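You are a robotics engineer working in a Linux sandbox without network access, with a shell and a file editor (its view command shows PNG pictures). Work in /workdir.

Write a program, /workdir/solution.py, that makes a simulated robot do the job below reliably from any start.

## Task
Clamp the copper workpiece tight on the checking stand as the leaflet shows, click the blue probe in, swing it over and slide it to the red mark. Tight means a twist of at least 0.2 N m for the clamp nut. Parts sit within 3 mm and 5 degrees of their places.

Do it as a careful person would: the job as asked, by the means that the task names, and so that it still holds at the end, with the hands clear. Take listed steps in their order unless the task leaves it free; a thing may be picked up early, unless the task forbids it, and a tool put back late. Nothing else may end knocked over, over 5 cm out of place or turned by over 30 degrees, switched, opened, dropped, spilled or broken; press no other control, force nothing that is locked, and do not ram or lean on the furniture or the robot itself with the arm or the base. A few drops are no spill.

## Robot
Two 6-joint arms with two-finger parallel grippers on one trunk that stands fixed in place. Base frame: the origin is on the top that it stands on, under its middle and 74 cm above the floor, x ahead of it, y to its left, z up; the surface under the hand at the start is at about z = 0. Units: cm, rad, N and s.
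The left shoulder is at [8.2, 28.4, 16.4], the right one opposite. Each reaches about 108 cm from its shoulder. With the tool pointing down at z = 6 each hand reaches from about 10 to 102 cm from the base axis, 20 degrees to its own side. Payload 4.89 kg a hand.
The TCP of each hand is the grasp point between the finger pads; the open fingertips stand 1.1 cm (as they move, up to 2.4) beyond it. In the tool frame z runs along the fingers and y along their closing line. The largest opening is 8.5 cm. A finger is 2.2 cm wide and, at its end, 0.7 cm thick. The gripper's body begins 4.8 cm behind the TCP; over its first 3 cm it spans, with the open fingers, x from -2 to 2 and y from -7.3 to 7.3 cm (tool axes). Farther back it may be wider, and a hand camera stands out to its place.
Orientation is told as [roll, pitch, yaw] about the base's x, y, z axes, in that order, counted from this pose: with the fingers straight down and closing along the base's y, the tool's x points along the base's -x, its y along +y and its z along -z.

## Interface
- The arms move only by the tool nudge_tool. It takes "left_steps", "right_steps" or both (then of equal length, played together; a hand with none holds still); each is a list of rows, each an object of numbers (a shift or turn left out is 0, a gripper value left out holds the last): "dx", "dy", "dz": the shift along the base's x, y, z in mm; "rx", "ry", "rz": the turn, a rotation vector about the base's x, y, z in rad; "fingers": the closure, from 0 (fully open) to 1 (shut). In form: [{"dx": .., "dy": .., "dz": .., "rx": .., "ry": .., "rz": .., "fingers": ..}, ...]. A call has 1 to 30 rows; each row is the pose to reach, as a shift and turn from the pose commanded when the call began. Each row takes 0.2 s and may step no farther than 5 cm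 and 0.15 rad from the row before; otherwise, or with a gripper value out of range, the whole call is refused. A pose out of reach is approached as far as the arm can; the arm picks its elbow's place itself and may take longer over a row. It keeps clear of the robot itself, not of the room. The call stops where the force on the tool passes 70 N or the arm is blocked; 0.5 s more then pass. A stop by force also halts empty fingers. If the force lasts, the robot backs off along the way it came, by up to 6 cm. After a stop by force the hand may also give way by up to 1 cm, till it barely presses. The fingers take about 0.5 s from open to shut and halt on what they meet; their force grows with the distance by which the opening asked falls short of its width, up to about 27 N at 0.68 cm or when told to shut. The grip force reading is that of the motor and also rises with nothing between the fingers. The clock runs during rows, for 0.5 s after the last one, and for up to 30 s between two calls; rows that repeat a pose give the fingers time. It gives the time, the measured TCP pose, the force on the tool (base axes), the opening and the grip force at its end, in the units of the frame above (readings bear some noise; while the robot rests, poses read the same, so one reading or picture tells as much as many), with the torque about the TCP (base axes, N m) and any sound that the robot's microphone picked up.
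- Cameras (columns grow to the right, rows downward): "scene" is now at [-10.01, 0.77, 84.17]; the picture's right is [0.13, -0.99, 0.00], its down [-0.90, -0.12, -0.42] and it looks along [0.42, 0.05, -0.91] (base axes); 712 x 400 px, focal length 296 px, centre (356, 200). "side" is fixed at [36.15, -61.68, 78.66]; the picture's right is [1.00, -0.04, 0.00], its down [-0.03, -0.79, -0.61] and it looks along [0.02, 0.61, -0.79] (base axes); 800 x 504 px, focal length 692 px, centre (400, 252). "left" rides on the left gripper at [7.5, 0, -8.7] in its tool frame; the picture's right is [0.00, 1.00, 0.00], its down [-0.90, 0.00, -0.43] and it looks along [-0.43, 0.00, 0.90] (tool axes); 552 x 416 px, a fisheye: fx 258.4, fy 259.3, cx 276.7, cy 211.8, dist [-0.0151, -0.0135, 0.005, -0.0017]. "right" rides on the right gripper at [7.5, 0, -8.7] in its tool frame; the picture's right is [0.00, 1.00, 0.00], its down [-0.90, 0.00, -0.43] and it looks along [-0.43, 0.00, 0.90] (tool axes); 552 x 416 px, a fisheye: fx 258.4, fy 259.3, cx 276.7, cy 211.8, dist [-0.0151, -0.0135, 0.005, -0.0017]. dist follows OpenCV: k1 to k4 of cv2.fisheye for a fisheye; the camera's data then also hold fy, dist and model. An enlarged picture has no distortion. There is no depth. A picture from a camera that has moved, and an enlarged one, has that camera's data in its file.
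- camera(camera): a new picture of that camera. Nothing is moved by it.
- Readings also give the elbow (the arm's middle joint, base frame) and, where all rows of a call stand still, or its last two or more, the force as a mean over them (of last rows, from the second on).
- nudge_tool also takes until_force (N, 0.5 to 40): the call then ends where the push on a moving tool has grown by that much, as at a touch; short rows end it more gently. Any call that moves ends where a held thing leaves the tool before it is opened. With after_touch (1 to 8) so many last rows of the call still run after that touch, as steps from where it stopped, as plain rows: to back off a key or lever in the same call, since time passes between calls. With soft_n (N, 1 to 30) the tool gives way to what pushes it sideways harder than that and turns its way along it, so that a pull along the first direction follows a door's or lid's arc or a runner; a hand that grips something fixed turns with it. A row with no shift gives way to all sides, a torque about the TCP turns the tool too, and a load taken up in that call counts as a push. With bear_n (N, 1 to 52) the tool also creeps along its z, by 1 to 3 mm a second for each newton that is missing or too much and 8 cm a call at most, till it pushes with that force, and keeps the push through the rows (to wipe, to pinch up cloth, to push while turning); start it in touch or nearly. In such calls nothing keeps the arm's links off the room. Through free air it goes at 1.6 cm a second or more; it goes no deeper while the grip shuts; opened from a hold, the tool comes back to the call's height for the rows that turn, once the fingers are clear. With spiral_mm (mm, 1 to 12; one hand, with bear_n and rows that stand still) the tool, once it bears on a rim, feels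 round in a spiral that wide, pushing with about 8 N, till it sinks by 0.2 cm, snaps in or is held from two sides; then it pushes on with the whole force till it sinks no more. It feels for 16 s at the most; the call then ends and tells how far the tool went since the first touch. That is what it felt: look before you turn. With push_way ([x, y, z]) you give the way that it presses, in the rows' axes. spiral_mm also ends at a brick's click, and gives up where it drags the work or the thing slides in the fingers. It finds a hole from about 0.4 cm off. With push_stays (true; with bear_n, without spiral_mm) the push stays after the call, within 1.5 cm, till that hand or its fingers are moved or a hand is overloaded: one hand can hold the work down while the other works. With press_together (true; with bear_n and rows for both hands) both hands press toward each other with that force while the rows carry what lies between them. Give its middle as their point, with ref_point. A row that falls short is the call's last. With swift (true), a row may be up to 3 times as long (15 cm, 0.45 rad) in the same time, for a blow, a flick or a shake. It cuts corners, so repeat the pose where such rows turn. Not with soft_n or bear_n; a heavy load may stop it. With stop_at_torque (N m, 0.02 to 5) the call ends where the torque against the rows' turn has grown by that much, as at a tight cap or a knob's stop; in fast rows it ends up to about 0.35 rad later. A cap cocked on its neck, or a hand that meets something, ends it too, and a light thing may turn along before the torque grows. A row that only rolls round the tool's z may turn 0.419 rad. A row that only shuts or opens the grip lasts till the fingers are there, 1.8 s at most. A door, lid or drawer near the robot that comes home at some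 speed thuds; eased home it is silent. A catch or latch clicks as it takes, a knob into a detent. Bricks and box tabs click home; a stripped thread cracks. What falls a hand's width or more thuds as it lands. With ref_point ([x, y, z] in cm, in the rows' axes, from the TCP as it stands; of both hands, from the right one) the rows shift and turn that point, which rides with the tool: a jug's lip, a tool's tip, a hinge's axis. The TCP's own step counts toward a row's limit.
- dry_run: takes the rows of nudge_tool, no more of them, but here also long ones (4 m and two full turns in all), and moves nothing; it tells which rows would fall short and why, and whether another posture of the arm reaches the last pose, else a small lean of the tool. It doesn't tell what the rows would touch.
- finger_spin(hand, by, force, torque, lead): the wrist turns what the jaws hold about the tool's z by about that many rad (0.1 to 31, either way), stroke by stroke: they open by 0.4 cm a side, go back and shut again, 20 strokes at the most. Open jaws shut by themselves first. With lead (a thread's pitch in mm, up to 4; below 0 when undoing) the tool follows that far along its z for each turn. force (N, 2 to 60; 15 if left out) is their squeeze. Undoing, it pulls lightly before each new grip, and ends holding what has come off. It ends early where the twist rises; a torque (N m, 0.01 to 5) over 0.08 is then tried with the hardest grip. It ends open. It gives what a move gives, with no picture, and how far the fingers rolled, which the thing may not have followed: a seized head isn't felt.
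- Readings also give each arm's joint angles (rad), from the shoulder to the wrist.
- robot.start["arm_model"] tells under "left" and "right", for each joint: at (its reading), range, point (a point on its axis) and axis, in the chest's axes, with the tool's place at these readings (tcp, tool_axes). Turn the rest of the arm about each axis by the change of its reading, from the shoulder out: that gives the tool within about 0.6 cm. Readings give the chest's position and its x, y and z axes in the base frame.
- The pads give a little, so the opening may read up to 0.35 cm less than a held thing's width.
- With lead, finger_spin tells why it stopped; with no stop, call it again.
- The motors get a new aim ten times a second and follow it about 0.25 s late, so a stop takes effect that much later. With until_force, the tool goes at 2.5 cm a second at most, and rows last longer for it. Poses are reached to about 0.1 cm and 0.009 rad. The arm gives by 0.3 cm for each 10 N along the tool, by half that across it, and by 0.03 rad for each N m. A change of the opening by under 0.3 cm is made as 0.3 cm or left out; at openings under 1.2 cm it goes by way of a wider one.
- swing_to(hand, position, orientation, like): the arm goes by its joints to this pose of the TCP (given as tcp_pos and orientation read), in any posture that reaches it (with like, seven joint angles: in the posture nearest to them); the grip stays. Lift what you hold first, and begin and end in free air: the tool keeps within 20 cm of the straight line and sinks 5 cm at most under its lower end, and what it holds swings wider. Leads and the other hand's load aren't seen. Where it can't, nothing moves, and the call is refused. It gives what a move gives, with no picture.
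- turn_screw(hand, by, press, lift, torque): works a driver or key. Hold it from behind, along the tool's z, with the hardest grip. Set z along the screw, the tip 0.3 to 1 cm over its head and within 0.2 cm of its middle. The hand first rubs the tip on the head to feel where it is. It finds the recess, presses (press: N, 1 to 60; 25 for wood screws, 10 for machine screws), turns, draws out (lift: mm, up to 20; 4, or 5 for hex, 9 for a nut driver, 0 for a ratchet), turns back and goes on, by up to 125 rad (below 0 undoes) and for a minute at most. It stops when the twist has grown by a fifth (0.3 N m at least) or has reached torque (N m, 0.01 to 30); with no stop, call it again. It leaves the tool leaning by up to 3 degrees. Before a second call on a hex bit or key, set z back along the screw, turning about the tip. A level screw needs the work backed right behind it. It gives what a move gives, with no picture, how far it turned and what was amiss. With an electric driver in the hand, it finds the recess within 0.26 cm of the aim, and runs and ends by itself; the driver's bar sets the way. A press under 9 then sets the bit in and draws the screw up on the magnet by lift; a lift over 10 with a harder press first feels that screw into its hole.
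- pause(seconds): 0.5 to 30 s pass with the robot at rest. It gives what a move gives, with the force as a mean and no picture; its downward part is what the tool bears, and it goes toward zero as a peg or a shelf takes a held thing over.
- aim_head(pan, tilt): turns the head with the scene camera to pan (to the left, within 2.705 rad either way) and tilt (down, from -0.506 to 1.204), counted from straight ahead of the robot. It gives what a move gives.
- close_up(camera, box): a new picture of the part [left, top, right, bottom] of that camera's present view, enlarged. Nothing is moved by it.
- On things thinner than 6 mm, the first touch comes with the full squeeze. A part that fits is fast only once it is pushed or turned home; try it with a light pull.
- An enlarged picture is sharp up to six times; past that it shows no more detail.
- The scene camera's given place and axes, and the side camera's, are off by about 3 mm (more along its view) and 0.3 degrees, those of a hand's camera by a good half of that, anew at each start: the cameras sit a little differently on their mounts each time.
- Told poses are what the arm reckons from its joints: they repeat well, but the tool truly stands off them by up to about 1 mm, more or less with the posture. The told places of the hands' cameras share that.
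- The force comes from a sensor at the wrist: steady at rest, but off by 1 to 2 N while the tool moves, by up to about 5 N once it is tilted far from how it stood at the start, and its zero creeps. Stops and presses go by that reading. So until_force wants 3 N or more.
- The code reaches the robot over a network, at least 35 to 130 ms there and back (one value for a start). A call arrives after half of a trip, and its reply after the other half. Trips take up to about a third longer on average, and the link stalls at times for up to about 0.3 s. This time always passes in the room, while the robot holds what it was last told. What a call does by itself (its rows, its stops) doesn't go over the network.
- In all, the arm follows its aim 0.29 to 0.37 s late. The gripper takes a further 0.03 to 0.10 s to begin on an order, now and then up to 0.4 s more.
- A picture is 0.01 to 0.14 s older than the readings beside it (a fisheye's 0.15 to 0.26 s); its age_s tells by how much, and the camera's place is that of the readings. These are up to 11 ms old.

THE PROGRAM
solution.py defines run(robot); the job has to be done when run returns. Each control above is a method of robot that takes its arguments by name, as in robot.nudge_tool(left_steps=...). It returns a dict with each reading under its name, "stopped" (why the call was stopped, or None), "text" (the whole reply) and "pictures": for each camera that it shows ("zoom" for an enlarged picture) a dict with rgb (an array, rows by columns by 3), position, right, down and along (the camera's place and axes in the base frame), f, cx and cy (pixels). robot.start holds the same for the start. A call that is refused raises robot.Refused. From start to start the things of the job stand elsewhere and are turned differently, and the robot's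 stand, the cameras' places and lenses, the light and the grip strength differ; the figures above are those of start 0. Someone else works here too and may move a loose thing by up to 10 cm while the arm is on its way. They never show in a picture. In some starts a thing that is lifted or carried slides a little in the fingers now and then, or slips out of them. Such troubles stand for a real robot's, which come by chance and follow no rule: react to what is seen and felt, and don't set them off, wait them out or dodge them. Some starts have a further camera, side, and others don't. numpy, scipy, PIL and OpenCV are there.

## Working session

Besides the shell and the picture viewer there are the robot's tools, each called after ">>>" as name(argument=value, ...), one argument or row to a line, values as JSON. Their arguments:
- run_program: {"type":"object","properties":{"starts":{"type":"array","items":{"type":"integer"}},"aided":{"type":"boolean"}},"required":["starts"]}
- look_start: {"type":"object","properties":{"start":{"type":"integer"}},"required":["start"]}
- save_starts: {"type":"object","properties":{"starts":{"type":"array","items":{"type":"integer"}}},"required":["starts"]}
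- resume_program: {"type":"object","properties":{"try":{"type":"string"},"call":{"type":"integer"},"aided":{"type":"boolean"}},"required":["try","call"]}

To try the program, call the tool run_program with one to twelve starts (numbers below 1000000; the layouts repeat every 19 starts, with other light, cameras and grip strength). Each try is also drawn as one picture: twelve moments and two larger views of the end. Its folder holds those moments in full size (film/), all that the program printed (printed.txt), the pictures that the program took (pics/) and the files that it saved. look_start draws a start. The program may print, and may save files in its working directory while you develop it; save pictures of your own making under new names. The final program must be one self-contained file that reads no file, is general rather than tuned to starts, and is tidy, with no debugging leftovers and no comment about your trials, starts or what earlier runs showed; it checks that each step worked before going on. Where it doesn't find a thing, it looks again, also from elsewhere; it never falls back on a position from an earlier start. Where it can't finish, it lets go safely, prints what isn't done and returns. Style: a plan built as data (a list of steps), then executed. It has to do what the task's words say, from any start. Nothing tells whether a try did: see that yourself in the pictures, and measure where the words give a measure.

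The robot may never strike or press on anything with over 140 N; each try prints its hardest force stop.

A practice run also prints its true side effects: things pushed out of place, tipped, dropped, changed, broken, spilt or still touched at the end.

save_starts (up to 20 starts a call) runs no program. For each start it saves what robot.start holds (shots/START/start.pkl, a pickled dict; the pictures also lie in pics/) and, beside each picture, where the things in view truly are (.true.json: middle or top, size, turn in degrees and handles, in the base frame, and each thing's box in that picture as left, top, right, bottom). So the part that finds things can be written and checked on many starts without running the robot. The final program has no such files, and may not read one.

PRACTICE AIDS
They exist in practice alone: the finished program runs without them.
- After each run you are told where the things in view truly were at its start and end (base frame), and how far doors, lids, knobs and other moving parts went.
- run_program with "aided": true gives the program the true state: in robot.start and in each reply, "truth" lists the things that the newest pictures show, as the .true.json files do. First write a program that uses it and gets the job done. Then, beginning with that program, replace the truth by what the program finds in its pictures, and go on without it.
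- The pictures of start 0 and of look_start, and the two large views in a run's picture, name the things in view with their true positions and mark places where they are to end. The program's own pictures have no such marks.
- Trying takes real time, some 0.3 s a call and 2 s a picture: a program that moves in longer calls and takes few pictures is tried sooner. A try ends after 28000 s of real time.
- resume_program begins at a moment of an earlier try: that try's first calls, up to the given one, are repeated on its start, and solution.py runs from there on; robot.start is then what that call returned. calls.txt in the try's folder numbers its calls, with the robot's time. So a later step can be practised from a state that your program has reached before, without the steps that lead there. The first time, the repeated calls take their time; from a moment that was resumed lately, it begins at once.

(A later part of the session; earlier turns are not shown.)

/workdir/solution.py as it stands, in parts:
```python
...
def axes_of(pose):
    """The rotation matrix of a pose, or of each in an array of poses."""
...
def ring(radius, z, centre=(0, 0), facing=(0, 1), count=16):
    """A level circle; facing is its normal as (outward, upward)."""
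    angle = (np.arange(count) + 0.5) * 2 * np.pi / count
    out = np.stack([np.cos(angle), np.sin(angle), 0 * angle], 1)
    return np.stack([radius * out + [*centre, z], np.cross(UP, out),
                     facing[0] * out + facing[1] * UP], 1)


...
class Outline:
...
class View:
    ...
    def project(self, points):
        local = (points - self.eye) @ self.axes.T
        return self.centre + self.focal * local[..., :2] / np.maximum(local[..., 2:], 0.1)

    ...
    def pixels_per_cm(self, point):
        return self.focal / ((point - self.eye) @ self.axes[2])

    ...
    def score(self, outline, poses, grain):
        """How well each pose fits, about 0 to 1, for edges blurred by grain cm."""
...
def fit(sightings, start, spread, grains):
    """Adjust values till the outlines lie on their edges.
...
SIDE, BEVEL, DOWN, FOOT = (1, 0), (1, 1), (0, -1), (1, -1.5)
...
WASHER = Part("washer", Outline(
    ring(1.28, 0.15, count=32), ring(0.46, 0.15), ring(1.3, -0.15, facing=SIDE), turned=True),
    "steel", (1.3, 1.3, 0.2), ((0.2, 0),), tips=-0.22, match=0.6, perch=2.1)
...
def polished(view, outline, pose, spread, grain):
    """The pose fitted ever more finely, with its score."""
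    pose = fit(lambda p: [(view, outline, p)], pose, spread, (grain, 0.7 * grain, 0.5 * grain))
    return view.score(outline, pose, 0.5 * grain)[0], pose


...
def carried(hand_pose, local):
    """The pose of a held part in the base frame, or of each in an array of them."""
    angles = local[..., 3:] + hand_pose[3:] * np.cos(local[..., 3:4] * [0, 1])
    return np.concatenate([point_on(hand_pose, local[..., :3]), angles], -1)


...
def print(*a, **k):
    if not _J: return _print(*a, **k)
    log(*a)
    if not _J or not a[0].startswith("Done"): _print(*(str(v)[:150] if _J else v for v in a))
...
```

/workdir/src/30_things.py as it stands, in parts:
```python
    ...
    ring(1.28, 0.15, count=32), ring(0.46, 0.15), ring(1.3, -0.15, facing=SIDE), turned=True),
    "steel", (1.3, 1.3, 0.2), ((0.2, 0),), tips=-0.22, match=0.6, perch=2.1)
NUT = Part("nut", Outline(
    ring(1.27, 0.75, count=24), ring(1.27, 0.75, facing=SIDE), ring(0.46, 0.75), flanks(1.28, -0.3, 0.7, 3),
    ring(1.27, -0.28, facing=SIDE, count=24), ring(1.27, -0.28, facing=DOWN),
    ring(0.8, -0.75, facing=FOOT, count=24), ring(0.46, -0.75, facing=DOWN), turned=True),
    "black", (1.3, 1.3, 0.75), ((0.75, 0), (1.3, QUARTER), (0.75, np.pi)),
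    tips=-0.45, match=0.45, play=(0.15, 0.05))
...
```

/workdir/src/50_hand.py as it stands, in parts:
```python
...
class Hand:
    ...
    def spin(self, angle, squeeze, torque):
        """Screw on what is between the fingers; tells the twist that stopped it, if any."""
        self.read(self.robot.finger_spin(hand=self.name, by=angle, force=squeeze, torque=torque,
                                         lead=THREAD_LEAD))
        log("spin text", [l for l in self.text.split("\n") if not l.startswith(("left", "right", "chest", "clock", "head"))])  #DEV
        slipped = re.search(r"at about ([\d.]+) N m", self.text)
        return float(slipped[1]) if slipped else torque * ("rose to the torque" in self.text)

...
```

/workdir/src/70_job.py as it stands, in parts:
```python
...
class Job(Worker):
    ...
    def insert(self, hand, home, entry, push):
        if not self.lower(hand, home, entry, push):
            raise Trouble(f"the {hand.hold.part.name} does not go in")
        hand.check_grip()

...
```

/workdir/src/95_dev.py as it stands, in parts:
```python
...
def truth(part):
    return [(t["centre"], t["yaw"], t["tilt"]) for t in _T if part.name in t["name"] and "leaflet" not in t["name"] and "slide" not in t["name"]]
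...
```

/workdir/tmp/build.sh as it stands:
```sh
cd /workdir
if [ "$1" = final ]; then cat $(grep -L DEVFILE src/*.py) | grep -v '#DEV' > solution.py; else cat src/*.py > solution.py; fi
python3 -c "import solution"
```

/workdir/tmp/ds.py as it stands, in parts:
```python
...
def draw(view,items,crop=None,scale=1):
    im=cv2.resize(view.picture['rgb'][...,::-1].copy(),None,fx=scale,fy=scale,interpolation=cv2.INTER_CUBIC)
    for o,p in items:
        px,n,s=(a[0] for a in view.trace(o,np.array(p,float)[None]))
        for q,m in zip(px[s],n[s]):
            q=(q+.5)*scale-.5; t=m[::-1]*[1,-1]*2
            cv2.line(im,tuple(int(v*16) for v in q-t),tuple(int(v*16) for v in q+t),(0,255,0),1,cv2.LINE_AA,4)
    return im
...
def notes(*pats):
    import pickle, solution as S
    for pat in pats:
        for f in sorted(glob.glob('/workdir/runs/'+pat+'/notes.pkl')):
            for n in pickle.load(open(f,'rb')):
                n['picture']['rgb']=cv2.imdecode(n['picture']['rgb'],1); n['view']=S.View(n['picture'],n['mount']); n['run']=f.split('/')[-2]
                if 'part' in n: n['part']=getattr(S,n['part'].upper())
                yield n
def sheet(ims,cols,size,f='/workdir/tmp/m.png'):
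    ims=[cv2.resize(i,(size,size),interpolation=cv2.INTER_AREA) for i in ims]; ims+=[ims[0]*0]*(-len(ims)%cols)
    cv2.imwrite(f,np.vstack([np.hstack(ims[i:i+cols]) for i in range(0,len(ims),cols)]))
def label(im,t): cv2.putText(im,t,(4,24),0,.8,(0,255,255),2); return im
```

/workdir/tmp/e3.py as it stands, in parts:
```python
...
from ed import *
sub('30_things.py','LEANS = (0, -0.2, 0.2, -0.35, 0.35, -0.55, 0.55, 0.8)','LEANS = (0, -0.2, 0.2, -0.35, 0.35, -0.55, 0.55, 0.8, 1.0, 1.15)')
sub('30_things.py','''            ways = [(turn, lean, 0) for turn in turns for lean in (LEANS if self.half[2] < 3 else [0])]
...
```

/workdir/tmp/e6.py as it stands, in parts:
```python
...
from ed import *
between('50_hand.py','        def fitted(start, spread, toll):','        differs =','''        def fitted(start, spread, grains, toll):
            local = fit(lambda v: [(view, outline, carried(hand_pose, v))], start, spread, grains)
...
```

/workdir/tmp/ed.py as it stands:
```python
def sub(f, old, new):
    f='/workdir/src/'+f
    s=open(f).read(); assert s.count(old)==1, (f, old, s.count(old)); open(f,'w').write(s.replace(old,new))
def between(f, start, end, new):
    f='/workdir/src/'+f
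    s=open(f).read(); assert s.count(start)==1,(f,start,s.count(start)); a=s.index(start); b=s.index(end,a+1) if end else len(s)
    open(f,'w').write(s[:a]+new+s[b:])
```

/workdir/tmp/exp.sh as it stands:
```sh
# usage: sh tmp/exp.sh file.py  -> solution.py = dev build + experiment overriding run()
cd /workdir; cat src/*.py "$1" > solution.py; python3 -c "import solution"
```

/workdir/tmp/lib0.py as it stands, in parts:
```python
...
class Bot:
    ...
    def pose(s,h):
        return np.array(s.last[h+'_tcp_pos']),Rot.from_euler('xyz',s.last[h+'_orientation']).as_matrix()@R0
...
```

```bash
cd /workdir && cat > tmp/t_wash.py <<'E'
import sys; sys.path[:0]=['.','tmp']
from ds import *
import solution as S
last={}; N=[]
for n in notes('052_*','059_*'):
    if n['kind']=='examine': last[n['run']]=1
    if n['kind']!='hold' or not last.get(n['run']): continue
    last[n['run']]=0
    if n['part'] is S.WASHER: N.append(n)
ims=[]
for n in N[:12:2]:
    v=n['view']; p=S.carried(n['hand'],n['local'])
    im=draw(v,[(S.WASHER.outline,p)],scale=2)
    c=(v.project(p[:3])*2).astype(int); r=int(2*2.0*v.pixels_per_cm(p[:3]))
    ims.append(im[max(c[1]-r,0):c[1]+r,max(c[0]-r,0):c[0]+r])
sheet(ims,3,420)
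# score maps over radius and height
for name,facing,rs in (('top',(0,1),np.arange(0.36,0.62,0.02)),('top',(0,1),np.arange(1.1,1.4,0.02)),('side',(1,0),np.arange(1.1,1.4,0.02))):
    zs=np.arange(-0.35,0.36,0.05)
    M=np.zeros((len(rs),len(zs)))
    for n in N:
        v=n['view']
        f=S.fit(lambda q:[(v,S.WASHER.outline,S.carried(n['hand'],q))],n['local'],[0.5,0.3,0.5,0,0],(0.08,0.05,0.035,0.03))
        loc=n['local'].copy(); loc[1]=f[1]
        p=S.carried(n['hand'],loc)
        for i,r in enumerate(rs):
            for j,z in enumerate(zs):
                M[i,j]+=v.score(S.Outline(S.ring(r,z,facing=facing,count=32),turned=True),p,0.03)[0]/len(N)
    k=np.dstack(np.unravel_index(np.argsort(-M.ravel()),M.shape))[0][:6]
    print(name,[(round(rs[i],2),round(zs[j],2),round(M[i,j],2)) for i,j in k])
E
OMP_NUM_THREADS=1 timeout 500 python3 tmp/t_wash.py | sed 's/np.float64//g'
```

```text
top [((0.5), (0.25), (0.84)), ((0.5), (0.3), (0.72)), ((0.5), (0.2), (0.7)), ((0.52), (0.25), (0.7)), ((0.48), (0.3), (0.69)), ((0.48), (0.25), (0.69))]
top [((1.24), (0.25), (0.85)), ((1.26), (0.25), (0.83)), ((1.24), (0.2), (0.73)), ((1.24), (0.3), (0.72)), ((1.26), (0.3), (0.7)), ((1.26), (0.2), (0.69))]
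side [((1.24), (0.2), (0.91)), ((1.26), (0.25), (0.9)), ((1.24), (0.25), (0.9)), ((1.26), (0.3), (0.86)), ((1.22), (0.2), (0.84)), ((1.22), (0.15), (0.81))]
```

View /workdir/tmp/m.png

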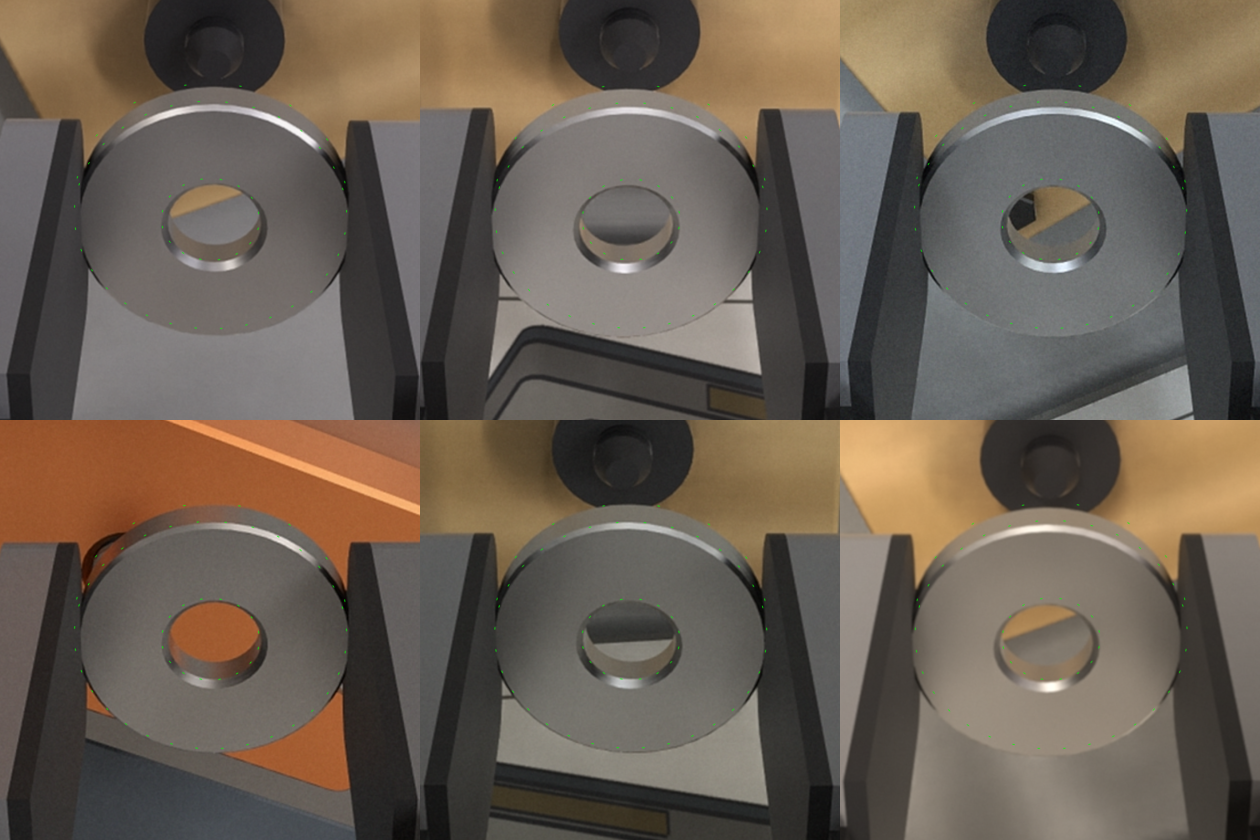

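```bash
cd /workdir && cat > tmp/t_wash2.py <<'E'
import sys; sys.path[:0]=['.','tmp']
from ds import *
import solution as S
from solution import ring,Outline,SIDE
last={}; N=[]
for n in notes('052_*','059_*'):
    if n['kind']=='examine': last[n['run']]=n
    if n['kind']!='hold' or not last.get(n['run']): continue
    e=last[n['run']]; last[n['run']]=0
    if n['part'] is S.WASHER: N.append((e,n))
V={'old':S.WASHER.outline,
 'a':Outline(ring(1.25,0.2,count=32),ring(0.5,0.2),ring(1.3,-0.15,facing=SIDE),turned=True),
 'b':Outline(ring(1.24,0.2,count=32),ring(0.5,0.2),ring(1.28,-0.17,facing=SIDE),turned=True),
 'c':Outline(ring(1.25,0.2,count=32),ring(0.5,0.2),ring(1.3,-0.15,facing=SIDE),ring(1.3,0.15,facing=SIDE),ring(0.45,0.15,facing=(-1,0)),ring(0.45,-0.16,facing=(-1,0)),turned=True),
}
for k,o in V.items():
    R=[];E=[]
    for e,n in N:
        s,q=S.polished(e['view'],o,e['pose'],[0.2,0.2,0,0,0],0.06)
        d=(q-e['pose'])[:3]@S.axes_of(n['hand']); E.append([*d[:2],s])
        loc=n['local']+[d[0],0,0,0,0]; v=n['view']
        f=S.fit(lambda q:[(v,o,S.carried(n['hand'],q))],loc,[0.5,0.3,0.5,0,0],(0.08,0.05,0.035,0.03))
        R.append([*(f-loc)[:3], v.score(o,S.carried(n['hand'],f),0.03)[0]])
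    print(k,'examine shift',np.median(E,0),'hold',np.median(R,0),np.std(R,0))
E
OMP_NUM_THREADS=1 timeout 500 python3 tmp/t_wash2.py
```

```text
old examine shift [-0.    0.    1.05] hold [ 0.17  0.01 -0.13  0.65] [0.04 0.05 0.06 0.07]
a examine shift [ 0.03 -0.02  0.93] hold [-0.04  0.01  0.08  1.02] [0.02 0.05 0.03 0.07]
b examine shift [ 0.03 -0.02  0.87] hold [-0.1   0.01  0.14  1.  ] [0.03 0.05 0.03 0.06]
c examine shift [ 0.02 -0.02  0.88] hold [-0.04  0.01  0.05  0.83] [0.03 0.05 0.03 0.06]
```

```bash
cd /workdir && python3 - <<'E'
import sys; sys.path.insert(0,'tmp')
from ed import *
sub('30_things.py','''tips=-0.22, match=0.6, perch=2.1)
''','''tips=-0.22, match=0.6, perch=2.1,
    detail=Outline(ring(1.255, 0.2, count=32), ring(0.5, 0.2), ring(1.3, -0.15, facing=SIDE), turned=True))
''')
sub('50_hand.py','''"clock", "head"))])  #DEV''','''"clock", "head"))], truth(NUT), self.pose[2])  #DEV''')
E
sh tmp/build.sh
```

```text
(no output)
```

>>> run_program(
  starts=[400,410],
  aided=true,
)

```text
start 400: the program ran to its end; ended at 770 s after 356 calls; force stops 0; side effects: none; picture: runs/060_start400/film.png
truly, at the start (base frame, cm): locating pin middle [15.1, -9.7, 1.5], turned 178.0 degrees; locating pin middle [22.9, -2.1, 1.5], turned -150.0 degrees; copper test workpiece middle [17.3, 6.2, 0.8], turned -111.0 degrees; clamp washer middle [44.5, 5.5, 2.1], turned -90.0 degrees; clamp nut middle [36.4, 17.6, 0.8], turned -95.0 degrees; gauging probe middle [27.0, -28.0, 6.6], turned -90.0 degrees; probe leaflet middle [60.8, -5.4, 13.3], turned -87.0 degrees; swing arm middle [42.3, -20.3, 8.0], turned to 80.0 degrees (shut 0.0, open 80.0); probe slide middle [40.9, -21.8, 7.9], slid to 0.0 (shut 0.0, open 4.2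); notebook middle [60.0, 30.0, 0.7], turned -84.0 degrees
truly, at the end (base frame, cm): locating pin middle [33.0, -5.7, 2.1], turned -112.0 degrees; locating pin middle [33.0, -15.3, 2.1], turned -148.0 degrees; copper test workpiece middle [32.9, -10.5, 2.8], turned -90.0 degrees; clamp washer middle [33.0, -8.9, 3.4], turned -137.0 degrees; clamp nut middle [33.0, -8.9, 4.3], turned 100.0 degrees; gauging probe middle [33.0, -12.7, 9.8], turned -170.0 degrees; swing arm middle [37.6, -15.1, 8.0], turned to 0.1 degrees (shut 0.0, open 80.0); probe slide middle [33.0, -14.1, 7.9], slid to 2.81 (shut 0.0, open 4.2); probe leaflet middle [60.8, -5.4, 13.3], turned -87.0 degrees
truly, parts that move: swing arm turns from 0 (shut) to 80 (open) degrees: 80 at the start, -0 to 80 on the way, 0.1 at the end; probe slide slides from 0 (shut) to 42 (open) mm: 0 at the start, 0 to 28.1 on the way, 28.1 at the end
The job is done.

start 410: the program ran to its end; ended at 1005 s after 484 calls; force stops 0; side effects: none; picture: runs/060_start410/film.png
truly, at the start (base frame, cm): locating pin middle [25.0, 12.6, 1.5], turned -58.0 degrees; locating pin middle [34.3, 6.6, 1.5], turned -180.0 degrees; copper test workpiece middle [21.4, 24.6, 0.8], turned -65.0 degrees; clamp washer middle [44.5, 10.5, 2.1], turned -90.0 degrees; clamp nut middle [30.5, 7.4, 0.8], turned -81.0 degrees; gauging probe middle [27.0, -23.0, 6.6], turned -90.0 degrees; swing arm middle [42.3, -15.3, 8.0], turned to 80.0 degrees (shut 0.0, open 80.0); probe leaflet middle [61.0, -12.6, 13.3], turned -86.0 degrees; probe slide middle [40.9, -16.8, 7.9], slid to 0.0 (shut 0.0, open 4.2); notebook middle [60.0, 35.0, 0.7], turned -84.0 degrees
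truly, at the end (base frame, cm): locating pin middle [33.0, -0.7, 2.1], turned -123.0 degrees; locating pin middle [33.0, -10.3, 2.1], turned 180.0 degrees; copper test workpiece middle [32.9, -5.5, 2.8], turned -90.0 degrees; clamp washer middle [33.0, -3.9, 3.4], turned -148.0 degrees; clamp nut middle [33.0, -3.9, 4.3], turned 123.0 degrees; gauging probe middle [32.9, -7.7, 9.8], turned -170.0 degrees; probe leaflet middle [61.0, -12.6, 13.3], turned -86.0 degrees; swing arm middle [37.6, -10.1, 8.0], turned to 0.1 degrees (shut 0.0, open 80.0); probe slide middle [32.9, -9.1, 7.9], slid to 2.85 (shut 0.0, open 4.2)
truly, parts that move: swing arm turns from 0 (shut) to 80 (open) degrees: 80 at the start, -0 to 80 on the way, 0.1 at the end; probe slide slides from 0 (shut) to 42 (open) mm: 0 at the start, 0 to 28.5 on the way, 28.5 at the end
Setback while trying to lay the workpiece on the pins: the fingers did not get round the workpiece.
The job is done.
```

```bash
cd /workdir && for s in 400 410; do echo == $s; grep -E "spin text|hold washer|spiral" runs/060_start$s/log.txt | cut -c1-220; done
```

```text
== 400
[193 303] hold washer [ 0.03  0.   -2.21  0.    0.  ] sunk 0.99 [ 0.04  0.02 -0.    0.    0.  ] askew 0.98 [ 0.05  0.02 -0.02  0.    0.  ] False
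[198 310] hold washer [ 0.07  0.   -2.21  0.    0.  ] sunk 1.04 [ 0.07 -0.02  0.02  0.    0.  ] askew 1.03 [ 0.05 -0.02  0.05  0.    0.01] False
[243 419] spin text ['fingers rolled: 12.008', 'strokes: 5'] [([33.0, -8.9, 4.8], -74.0, 0)] 6.68
[244 470] spin text ['fingers rolled: 12.008', 'strokes: 5'] [([33.0, -8.9, 4.5], -42.0, 0)] 6.43
[245 527] spin text ['fingers rolled: 10.297', 'strokes: 6', 'stopped: it turns too hard, or the strokes slip, at about 0.25 N m'] [([33.0, -8.9, 4.3], 111.0, 0)] 5.99
[255 557] spin text ['fingers rolled: 2.496', 'strokes: 3'] [([33.0, -8.9, 4.3], 102.0, 0)] 5.91
[260 579] spin text ['fingers rolled: 2.496', 'strokes: 3'] [([33.0, -8.9, 4.3], 100.0, 0)] 5.94
[265 603] spin text ['fingers rolled: 2.496', 'strokes: 3'] [([33.0, -8.9, 4.3], 100.0, 0)] 5.99
[270 625] spin text ['fingers rolled: 0.995', 'strokes: 3'] [([33.0, -8.9, 4.3], 100.0, 0)] 6.24
== 410
[299 500] hold washer [-0.01 -0.   -2.13  0.   -0.01] sunk 0.98 [0.04 0.05 0.05 0.   0.  ] askew 0.97 [0.04 0.05 0.05 0.   0.  ] False
[304 508] hold washer [ 0.03  0.   -2.08  0.   -0.01] sunk 1.01 [-0.01  0.06 -0.    0.   -0.  ] askew 1.01 [-0.01  0.06  0.    0.   -0.  ] False
[350 620] spin text ['fingers rolled: 12.008', 'strokes: 5'] [([33.0, -3.9, 4.8], -49.0, 0)] 6.62
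[351 670] spin text ['fingers rolled: 12.008', 'strokes: 5'] [([33.0, -3.9, 4.5], -17.0, 0)] 6.43
[352 730] spin text ['fingers rolled: 10.402', 'strokes: 6', 'stopped: it turns too hard, or the strokes slip, at about 0.25 N m'] [([33.0, -3.9, 4.3], 139.0, 0)] 6.19
[364 761] spin text ['fingers rolled: 2.496', 'strokes: 3'] [([33.0, -3.9, 4.3], 135.0, 0)] 5.93
[369 783] spin text ['fingers rolled: 2.496', 'strokes: 3'] [([33.0, -3.9, 4.3], 134.0, 0)] 5.99
[374 807] spin text ['fingers rolled: 2.496', 'strokes: 2'] [([33.0, -3.9, 4.3], 123.0, 0)] 5.94
[378 824] spin text ['fingers rolled: 0.0', 'strokes: 2', 'stopped: the twist at the wrist rose to the torque asked for'] [([33.0, -3.9, 4.3], 123.0, 0)] 6.05
```

```bash
cd /workdir && grep -B4 -A22 "Setback" runs/060_start410/log.txt | grep -v "no approach" | cut -c1-200 | head -34
```

```text
[164 266] set down [17.96 -7.9   0.82 -1.57  0.  ] [ 0.1  0.1 -5. ]
[174 283] approach right [17.96 -7.9   2.5   1.57  0.  ] room 0.82 cost 0.61 try 0
[176 284] examine workpiece 1.08 [17.92 -7.95  0.8  -1.58  0.  ] [-0.04 -0.06  0.   -0.    0.  ] [([18.0, -7.9, 0.8], -90.0, 0)]
[182 301] gripped [17.9  -7.94  3.54  1.56  0.  ] [-0.02  0.01  1.04 -0.    0.  ] 5.85 [-0.2 -0.5  1. ] [0.0, 0.4]
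[184 304] Setback while trying to lay the workpiece on the pins: the fingers did not get round the workpiece.
[202 320] survey workpiece [(0.79, [14.1, -3.9, 0.8, -1.6, 0.0]), (0.35, [13.9, -7.1, 0.8, 1.5, 0.0])] probe [(0.88, [27.1, -23.1, 6.6, 0.0, 0.0])] nut [(0.82, [30.5, 7.4, 0.8, 0.0, 0.0])] washer [(0.
[208 338] approach right [23.17 -7.95 22.    0.    0.  ] room 12.43 cost 0.06 try 0
[210 339] look round [17.92 -7.95  0.  ] [(0.97, [14.0, -3.7, 0.8, -1.6, 0.0]), (0.35, [13.9, -7.1, 0.8, 1.5, 0.0])]
[214 353] approach right [13.99 -3.95  2.67  1.52 -0.2 ] room 0.88 cost 10.07 try 0
[216 354] examine workpiece 1.08 [14.01 -3.74  0.8   4.66  0.  ] [ 0.   -0.01  0.    6.28  0.  ] [([14.0, -3.8, 0.8], -93.0, 0)]
[224 374] gripped [14.   -4.03  2.67  1.52 -0.21] [ 0.01 -0.07 -0.    0.   -0.01] 4.37 [-0.4  0.5 -0.5] [0.0, 23.7]
[227 377] hold workpiece [-0.1   0.   -1.89  3.14 -0.21] sunk 0.8 [-0.    0.   -0.06  0.    0.  ] askew 0.8 [ 0.01  0.   -0.07  0.    0.  ] False
[230 384] approach right [18.    1.7   3.03  1.57 -0.2 ] room 1.19 cost 0.15 try 0
[232 385] hold workpiece [-0.1   0.   -1.95  3.14 -0.2 ] sunk 0.88 [0.   0.01 0.02 0.   0.  ] askew 0.88 [ 0.02  0.01 -0.01  0.    0.  ] False
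[238 397] touch [ 0.02  0.06 -0.02 -0.    0.  ] [0.2 0.  0.2] True
[239 400] press [ 0.04  0.08 -0.03 -0.    0.  ] [-1.1 -2.3  8. ] False
[240 401] set down [18.04  1.97  0.9   4.71 -0.  ] [-0.5  0.2 -6.4]
[250 419] approach left [18.04  1.97  2.5  -1.57  0.  ] room 0.82 cost 0.6 try 0
[252 420] examine workpiece 0.76 [18.15  1.93  0.8   4.72  0.  ] [ 0.11 -0.04  0.    0.01  0.  ] [([18.1, 1.9, 0.8], -90.0, 0)]
[260 441] gripped [18.11  1.99  2.43 -1.56  0.  ] [-0.04  0.06 -0.07  0.    0.  ] 4.37 [-0.5  0.7  0.2] [23.3, 0.1]
[263 444] hold workpiece [ 0.06  0.   -1.63  0.    0.  ] sunk 0.79 [ 0.06  0.05 -0.05  0.    0.  ] askew 0.78 [ 0.06  0.05 -0.04  0.    0.01] False
[266 451] approach left [32.99 -5.37  4.48 -1.57 -0.  ] room 0.75 cost 0.62 try 0
[268 452] hold workpiece [ 0.12  0.   -1.68  0.    0.  ] sunk 0.87 [-0.13  0.06  0.08  0.    0.01] askew 0.85 [-0.13  0.06  0.06  0.    0.  ] False
[275 468] touch [-0.04 -0.01  0.04  0.    0.  ] [-0.1  0.   0.7] True
[276 470] press [ 0.   -0.04  0.02  0.    0.  ] [-3.5  2.7 14.7] False
[282 476] seated workpiece 0.91 [ 0.02 -0.   -0.01  0.    0.  ]
[282 476] Done: lay the workpiece on the pins.
```

```bash
cd /workdir && cat >> tmp/x_slip.py <<'E'
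ATTEMPTS = 5
E
sh tmp/exp.sh tmp/x_slip.py
```

```text
(no output)
```

>>> run_program(
  starts=[59,62,500,501,502,503],
)

```text
start 59: the program ran to its end; ended at 1696 s after 789 calls; force stops 0; side effects: none; picture: runs/061_start59/film.png
truly, at the start (base frame, cm): locating pin middle [20.2, -3.2, 1.5], turned 68.0 degrees; locating pin middle [29.3, -16.7, 1.5], turned 95.0 degrees; copper test workpiece middle [18.5, 14.2, 0.8], turned -24.0 degrees; clamp washer middle [44.5, 10.5, 2.1], turned -90.0 degrees; clamp nut middle [48.1, 20.5, 0.8], turned -152.0 degrees; gauging probe middle [27.0, -23.0, 6.6], turned -90.0 degrees; probe leaflet middle [57.9, -11.9, 13.3], turned -88.0 degrees; swing arm middle [42.3, -15.3, 8.0], turned to 80.0 degrees (shut 0.0, open 80.0); probe slide middle [40.9, -16.8, 7.9], slid to 0.0 (shut 0.0, open 4.2); notebook middle [60.0, 35.0, 0.7], turned -84.0 degrees
truly, at the end (base frame, cm): locating pin middle [33.0, -0.7, 2.1], turned 135.0 degrees; locating pin middle [33.0, -10.3, 2.1], turned 113.0 degrees; copper test workpiece middle [33.0, -5.5, 2.8], turned -90.0 degrees; clamp washer middle [33.0, -4.0, 3.4], turned 58.0 degrees; clamp nut middle [33.0, -3.9, 4.3], turned -7.0 degrees; gauging probe middle [33.0, -7.8, 9.8], turned 175.0 degrees; probe leaflet middle [57.9, -11.9, 13.3], turned -88.0 degrees; swing arm middle [37.6, -10.1, 8.0], turned to 0.5 degrees (shut 0.0, open 80.0); probe slide middle [33.0, -9.2, 7.9], slid to 2.75 (shut 0.0, open 4.2)
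truly, parts that move: swing arm turns from 0 (shut) to 80 (open) degrees: 80 at the start, -0 to 80 on the way, 0.5 at the end; probe slide slides from 0 (shut) to 42 (open) mm: 0 at the start, 0 to 27.5 on the way, 27.5 at the end
Setback while trying to put in the first pin: dropped for a test.
Setback while trying to put in the first pin: the fingers did not get round the pin.
Setback while trying to put in the first pin: the right hand was stopped on its way: stopped in row 10 (right hand): the held thing left the tool; the
Setback while trying to put in the first pin: dropped for a test.
Setback while trying to lay the workpiece on the pins: dropped for a test.
Setback while trying to put the washer on the stud: dropped for a test.
Setback while trying to screw the nut on: dropped for a test.
Setback while trying to put the probe in its socket: dropped for a test.
The job is done.

start 62: the program crashed; ended at 3082 s after 1708 calls; force stops 0; side effects: none; picture: runs/061_start62/film.png
truly, at the start (base frame, cm): locating pin middle [36.0, 34.3, 1.5], turned 78.0 degrees; locating pin middle [27.8, 26.8, 1.5], turned -104.0 degrees; copper test workpiece middle [17.7, 6.1, 0.8], turned -111.0 degrees; clamp washer middle [39.5, 15.5, 2.1], turned -90.0 degrees; clamp nut middle [47.2, 17.9, 0.8], turned 7.0 degrees; gauging probe middle [22.0, -18.0, 6.6], turned -90.0 degrees; probe leaflet middle [52.8, -12.8, 13.3], turned -96.0 degrees; swing arm middle [37.3, -10.3, 8.0], turned to 80.0 degrees (shut 0.0, open 80.0); probe slide middle [35.9, -11.8, 7.9], slid to 0.0 (shut 0.0, open 4.2); notebook middle [55.0, 40.0, 0.7], turned -84.0 degrees
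truly, at the end (base frame, cm): locating pin middle [28.0, -5.3, 2.1], turned -139.0 degrees; locating pin middle [28.0, 4.3, 2.1], turned -176.0 degrees; copper test workpiece middle [22.1, 3.9, 2.2], turned -135.0 degrees; clamp washer middle [39.5, 15.5, 2.1], turned -90.0 degrees; clamp nut middle [47.2, 17.9, 0.8], turned 7.0 degrees; gauging probe middle [22.0, -18.0, 6.6], turned -90.0 degrees; probe leaflet middle [52.8, -12.8, 13.3], turned -96.0 degrees; probe slide middle [35.9, -11.8, 7.9], slid to 0.0 (shut 0.0, open 4.2); swing arm middle [37.3, -10.3, 8.0], turned to 80.0 degrees (shut 0.0, open 80.0)
truly, parts that move: swing arm turns from 0 (shut) to 80 (open) degrees: 80 at the start, 80 to 80 on the way, 80 at the end; probe slide slides from 0 (shut) to 42 (open) mm: 0 at the start, 0 to 0 on the way, 0 at the end
Setback while trying to put in the first pin: dropped for a test.
Setback while trying to put in the first pin: dropped for a test.
Setback while trying to lay the workpiece on the pins: the fingers did not get round the workpiece.
Setback while trying to lay the workpiece on the pins: dropped for a test.
Setback while trying to lay the workpiece on the pins: no hand gets at the workpiece.
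Setback while trying to lay the workpiece on the pins: no hand gets at the workpiece.
Traceback (most recent call last):
  File "solution.py", line 1936, in run
    _run(robot)
    ~~~~^^^^^^^
  File "solution.py", line 1864, in run
    if not attempt(job, *step):
           ~~~~~~~^^^^^^^^^^^^
  File "solution.py", line 1851, in attempt
    action(job, *arguments)
    ~~~~~~^^^^^^^^^^^^^^^^^
  File "solution.py", line 1629, in fit_part
    hand, home = self.bring(seat.part, lambda hand: seat.on(hand.stand), seat.entry + 2)
                 ~~~~~~~~~~^^^^^^^^^^^^^^^^^^^^^^^^^^^^^^^^^^^^^^^^^^^^^^^^^^^^^^^^^^^^^
  File "solution.py", line 1575, in bring
    hand = self.pick_up(part)
  File "solution.py", line 1380, in pick_up
    hand, grip, pose = self.line_up(part)
                       ~~~~~~~~~~~~^^^^^^
  File "solution.py", line 1360, in line_up
    score, pose = self.locate(part)
                  ~~~~~~~~~~~^^^^^^
  File "solution.py", line 1270, in locate
    self.look_round(part, start)
    ~~~~~~~~~~~~~~~^^^^^^^^^^^^^
  File "solution.py", line 1940, in look_round
    if _left.count(None) > 30: raise SystemError("too long a search")
                               ^^^^^^^^^^^^^^^^^^^^^^^^^^^^^^^^^^^^^^
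SystemError: too long a search

start 500: the program ran to its end; ended at 1536 s after 750 calls; force stops 0; side effects: none; picture: runs/061_start500/film.png
truly, at the start (base frame, cm): locating pin middle [41.4, 12.3, 1.5], turned -6.0 degrees; locating pin middle [22.0, -12.5, 0.5], turned -117.0 degrees; copper test workpiece middle [26.2, 23.1, 0.8], turned -79.0 degrees; clamp washer middle [39.5, 5.5, 2.1], turned -90.0 degrees; clamp nut middle [32.3, 3.1, 0.8], turned 31.0 degrees; gauging probe middle [22.0, -28.0, 6.6], turned -90.0 degrees; probe leaflet middle [55.5, -13.2, 13.3], turned -90.0 degrees; swing arm middle [37.3, -20.3, 8.0], turned to 80.0 degrees (shut 0.0, open 80.0); probe slide middle [35.9, -21.8, 7.9], slid to 0.0 (shut 0.0, open 4.2); notebook middle [55.0, 30.0, 0.7], turned -84.0 degrees
truly, at the end (base frame, cm): locating pin middle [28.0, -5.7, 2.1], turned -121.0 degrees; locating pin middle [28.0, -15.3, 2.1], turned -34.0 degrees; copper test workpiece middle [28.0, -10.4, 2.8], turned -90.0 degrees; clamp washer middle [28.0, -8.8, 3.4], turned 177.0 degrees; clamp nut middle [28.0, -8.9, 4.3], turned -128.0 degrees; gauging probe middle [28.0, -12.7, 9.8], turned -164.0 degrees; probe leaflet middle [55.5, -13.2, 13.3], turned -90.0 degrees; swing arm middle [32.6, -15.1, 8.0], turned to 0.1 degrees (shut 0.0, open 80.0); probe slide middle [28.0, -14.1, 7.9], slid to 2.83 (shut 0.0, open 4.2); notebook middle [55.0, 30.0, 0.7], turned -84.0 degrees
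truly, parts that move: swing arm turns from 0 (shut) to 80 (open) degrees: 80 at the start, -0 to 80 on the way, 0.1 at the end; probe slide slides from 0 (shut) to 42 (open) mm: 0 at the start, 0 to 28.3 on the way, 28.3 at the end
Setback while trying to put in the first pin: dropped for a test.
Setback while trying to put in the first pin: dropped for a test.
Setback while trying to lay the workpiece on the pins: dropped for a test.
Setback while trying to put the washer on the stud: dropped for a test.
Setback while trying to screw the nut on: dropped for a test.
Setback while trying to put the probe in its socket: dropped for a test.
The job is done.

start 501: the program ran to its end; ended at 1982 s after 1023 calls; force stops 0; side effects: none; picture: runs/061_start501/film.png
truly, at the start (base frame, cm): locating pin middle [25.8, 21.8, 1.5], turned -112.0 degrees; locating pin middle [44.2, 16.4, 1.5], turned 36.0 degrees; copper test workpiece middle [19.9, -13.2, 0.8], turned -49.0 degrees; clamp washer middle [44.5, 10.5, 2.1], turned -90.0 degrees; clamp nut middle [10.0, -1.2, 0.8], turned 76.0 degrees; gauging probe middle [27.0, -23.0, 6.6], turned -90.0 degrees; swing arm middle [42.3, -15.3, 8.0], turned to 80.0 degrees (shut 0.0, open 80.0); probe slide middle [40.9, -16.8, 7.9], slid to 0.0 (shut 0.0, open 4.2); probe leaflet middle [58.2, 1.3, 13.3], turned -91.0 degrees; notebook middle [60.0, 35.0, 0.7], turned -84.0 degrees
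truly, at the end (base frame, cm): locating pin middle [33.0, -10.3, 2.1], turned 117.0 degrees; locating pin middle [33.0, -0.7, 2.1], turned -33.0 degrees; copper test workpiece middle [33.0, -5.4, 2.8], turned -90.0 degrees; clamp washer middle [33.0, -3.9, 3.4], turned -65.0 degrees; clamp nut middle [33.0, -3.9, 4.3], turned 24.0 degrees; gauging probe middle [33.1, -7.7, 9.8], turned -169.0 degrees; swing arm middle [37.6, -10.1, 8.0], turned to 0.1 degrees (shut 0.0, open 80.0); probe slide middle [33.1, -9.1, 7.9], slid to 2.74 (shut 0.0, open 4.2); probe leaflet middle [58.2, 1.3, 13.3], turned -91.0 degrees
truly, parts that move: swing arm turns from 0 (shut) to 80 (open) degrees: 80 at the start, -0 to 80 on the way, 0.1 at the end; probe slide slides from 0 (shut) to 42 (open) mm: 0 at the start, 0 to 27.4 on the way, 27.4 at the end
Setback while trying to put in the first pin: dropped for a test.
Setback while trying to put in the first pin: dropped for a test.
Setback while trying to lay the workpiece on the pins: the fingers did not get round the workpiece.
Setback while trying to lay the workpiece on the pins: dropped for a test.
Setback while trying to put the washer on the stud: dropped for a test.
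Setback while trying to screw the nut on: dropped for a test.
Setback while trying to put the probe in its socket: dropped for a test.
The job is done.

start 502: the program ran to its end; ended at 1388 s after 706 calls; force stops 0; side effects: none; picture: runs/061_start502/film.png
truly, at the start (base frame, cm): locating pin middle [56.7, 18.7, 1.5], turned -136.0 degrees; locating pin middle [37.2, -22.4, 1.5], turned -1.0 degrees; copper test workpiece middle [15.7, 2.0, 0.8], turned -165.0 degrees; clamp washer middle [44.5, 5.5, 2.1], turned -90.0 degrees; clamp nut middle [26.2, -4.7, 0.8], turned 55.0 degrees; gauging probe middle [27.0, -28.0, 6.6], turned -90.0 degrees; swing arm middle [42.3, -20.3, 8.0], turned to 80.0 degrees (shut 0.0, open 80.0); probe slide middle [40.9, -21.8, 7.9], slid to 0.0 (shut 0.0, open 4.2); notebook middle [60.0, 30.0, 0.7], turned -84.0 degrees; probe leaflet middle [60.7, -8.4, 13.3], turned -93.0 degrees
truly, at the end (base frame, cm): locating pin middle [33.0, -5.7, 2.1], turned -169.0 degrees; locating pin middle [33.0, -15.3, 2.1], turned -116.0 degrees; copper test workpiece middle [33.0, -10.5, 2.8], turned -91.0 degrees; clamp washer middle [33.0, -8.9, 3.4], turned -145.0 degrees; clamp nut middle [33.0, -8.9, 4.3], turned -179.0 degrees; gauging probe middle [33.0, -12.7, 9.8], turned -169.0 degrees; swing arm middle [37.6, -15.1, 8.0], turned to 0.1 degrees (shut 0.0, open 80.0); probe slide middle [33.0, -14.1, 7.9], slid to 2.77 (shut 0.0, open 4.2); probe leaflet middle [60.7, -8.4, 13.3], turned -93.0 degrees
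truly, parts that move: swing arm turns from 0 (shut) to 80 (open) degrees: 80 at the start, -0 to 80 on the way, 0.1 at the end; probe slide slides from 0 (shut) to 42 (open) mm: 0 at the start, 0 to 27.7 on the way, 27.7 at the end
Setback while trying to put in the first pin: dropped for a test.
Setback while trying to put in the first pin: dropped for a test.
Setback while trying to lay the workpiece on the pins: dropped for a test.
Setback while trying to put the washer on the stud: dropped for a test.
Setback while trying to screw the nut on: dropped for a test.
Setback while trying to put the probe in its socket: dropped for a test.
The job is done.

start 503: the program ran to its end; ended at 1449 s after 702 calls; force stops 0; side effects: none; picture: runs/061_start503/film.png
truly, at the start (base frame, cm): locating pin middle [29.5, -20.8, 1.5], turned -46.0 degrees; locating pin middle [23.1, -6.2, 1.5], turned 158.0 degrees; copper test workpiece middle [26.1, 17.3, 0.8], turned -26.0 degrees; clamp washer middle [44.5, 5.5, 2.1], turned -90.0 degrees; clamp nut middle [34.4, 1.0, 0.8], turned 109.0 degrees; gauging probe middle [27.0, -28.0, 6.6], turned -90.0 degrees; swing arm middle [42.3, -20.3, 8.0], turned to 80.0 degrees (shut 0.0, open 80.0); probe slide middle [40.9, -21.8, 7.9], slid to 0.0 (shut 0.0, open 4.2); probe leaflet middle [59.6, -2.6, 13.3], turned -97.0 degrees; notebook middle [60.0, 30.0, 0.7], turned -84.0 degrees; scrap tray middle [36.0, -50.8, 1.5], turned -90.0 degrees
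truly, at the end (base frame, cm): locating pin middle [33.0, -5.7, 2.1], turned 135.0 degrees; locating pin middle [33.0, -15.3, 2.1], turned 169.0 degrees; copper test workpiece middle [33.0, -10.5, 2.8], turned -90.0 degrees; clamp washer middle [33.0, -8.9, 3.4], turned 64.0 degrees; clamp nut middle [33.0, -8.9, 4.3], turned -70.0 degrees; gauging probe middle [33.0, -12.7, 9.8], turned -170.0 degrees; swing arm middle [37.6, -15.1, 8.0], turned to 0.2 degrees (shut 0.0, open 80.0); probe slide middle [33.1, -14.1, 7.9], slid to 2.75 (shut 0.0, open 4.2); probe leaflet middle [59.6, -2.6, 13.3], turned -97.0 degrees
truly, parts that move: swing arm turns from 0 (shut) to 80 (open) degrees: 80 at the start, -0 to 80 on the way, 0.2 at the end; probe slide slides from 0 (shut) to 42 (open) mm: 0 at the start, 0 to 27.5 on the way, 27.5 at the end
Setback while trying to put in the first pin: dropped for a test.
Setback while trying to put in the second pin: dropped for a test.
Setback while trying to lay the workpiece on the pins: dropped for a test.
Setback while trying to put the washer on the stud: dropped for a test.
Setback while trying to screw the nut on: dropped for a test.
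Setback while trying to put the probe in its socket: dropped for a test.
The job is done.
```

```bash
cd /workdir; grep -E "DROP|examine work|dragged|survey" runs/061_start62/log.txt | cut -c1-150 | sed -n 6,22p; python3 - <<'E'
import sys; sys.path[:0]=['.','tmp']
from ds import *
N=[n for n in notes('061_start62') if n['kind'] in('examine','round') and n['part'].name=='workpiece']
print([(n['kind'],n['call']) for n in N][:14])
sheet([label(n['picture']['rgb'][...,::-1].copy(),'%s %d'%(n['kind'],n['call'])) for n in N[3:9]],3,400)
E
```

```text
[324 590] examine workpiece 0.84 [17.68  6.14  0.8  -1.93  0.  ] [ 0.06  0.05  0.   -0.    0.  ] []
[352 629] survey workpiece [(0.53, [8.0, 6.1, 0.8, -1.9, 0.0]), (0.32, [8.9, 8.5, 0.8, 1.2, 0.0])] probe [(0.85, [22.0, -18.1, 6.6, 0.0, 0.0])] nut [(
[367 671] examine workpiece 0.83 [8.05 6.14 0.8  4.36 0.  ] [0.03 0.02 0.   6.29 0.  ] []
[408 752] examine workpiece 0.65 [17.97  5.77  0.8   1.58  0.  ] [-0.06 -0.27  0.    0.01  0.  ] []
[423 787] =========== DROP workpiece [24.01  2.04  8.76  0.32 -0.  ] 27 45
[457 823] survey workpiece [(0.64, [22.6, 4.0, 0.8, -2.4, 0.0]), (0.35, [20.4, 1.9, 0.8, -2.4, 0.0])] probe [(0.85, [22.0, -18.1, 6.6, 0.0, 0.0])] nut
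[481 874] examine workpiece 0.57 [22.36  3.85  0.8  -2.39  0.  ] [-0.28 -0.11  0.    0.01  0.  ] []
[487 892] dragged [2.45 0.49 0.  ] [-0.23 -0.12  1.13 -0.    0.  ] 3.84 [-0.9 -0.2  0.8]
[504 906] survey workpiece [(0.64, [22.6, 4.0, 0.8, -2.4, 0.0]), (0.36, [20.4, 1.9, 0.8, -2.4, 0.0])] probe [(0.85, [22.0, -18.1, 6.6, 0.0, 0.0])] nut
[528 961] examine workpiece 0.57 [22.35  3.85  0.8  -2.39  0.  ] [ 0.22 -0.08  0.   -6.31  0.  ] []
[534 979] dragged [2.45 0.49 0.  ] [ 0.18 -0.03  1.13  0.   -0.01] 3.84 [-0.5  0.2  1. ]
[551 993] survey workpiece [(0.64, [22.6, 4.0, 0.8, -2.4, 0.0]), (0.37, [20.4, 1.9, 0.8, -2.4, 0.0])] probe [(0.85, [22.0, -18.1, 6.6, 0.0, 0.0])] nut
[575 1048] examine workpiece 0.56 [22.36  3.86  0.8  -2.37  0.  ] [ 0.21 -0.08  0.   -6.29  0.  ] []
[581 1066] dragged [2.45 0.49 0.  ] [ 0.22 -0.09  1.12  0.   -0.  ] 3.84 [-0.5  0.1  0.9]
[598 1081] survey workpiece [(0.65, [22.6, 4.0, 0.8, -2.4, 0.0]), (0.37, [20.4, 1.9, 0.8, -2.4, 0.0])] probe [(0.85, [22.0, -18.1, 6.6, 0.0, 0.0])] nu
[622 1134] examine workpiece 0.57 [22.34  3.85  0.8   3.9   0.  ] [ 0.2  -0.07  0.   -0.02  0.  ] []
[628 1152] dragged [2.45 0.49 0.  ] [ 0.14 -0.03  1.12  0.    0.  ] 3.84 [-0.6 -0.1  0.7]
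[('examine', 324), ('round', 360), ('examine', 367), ('examine', 408), ('round', 465), ('examine', 481), ('round', 512), ('examine', 528), ('round', 559), ('examine', 575), ('round', 606), ('examine', 622), ('round', 653), ('examine', 668)]
```

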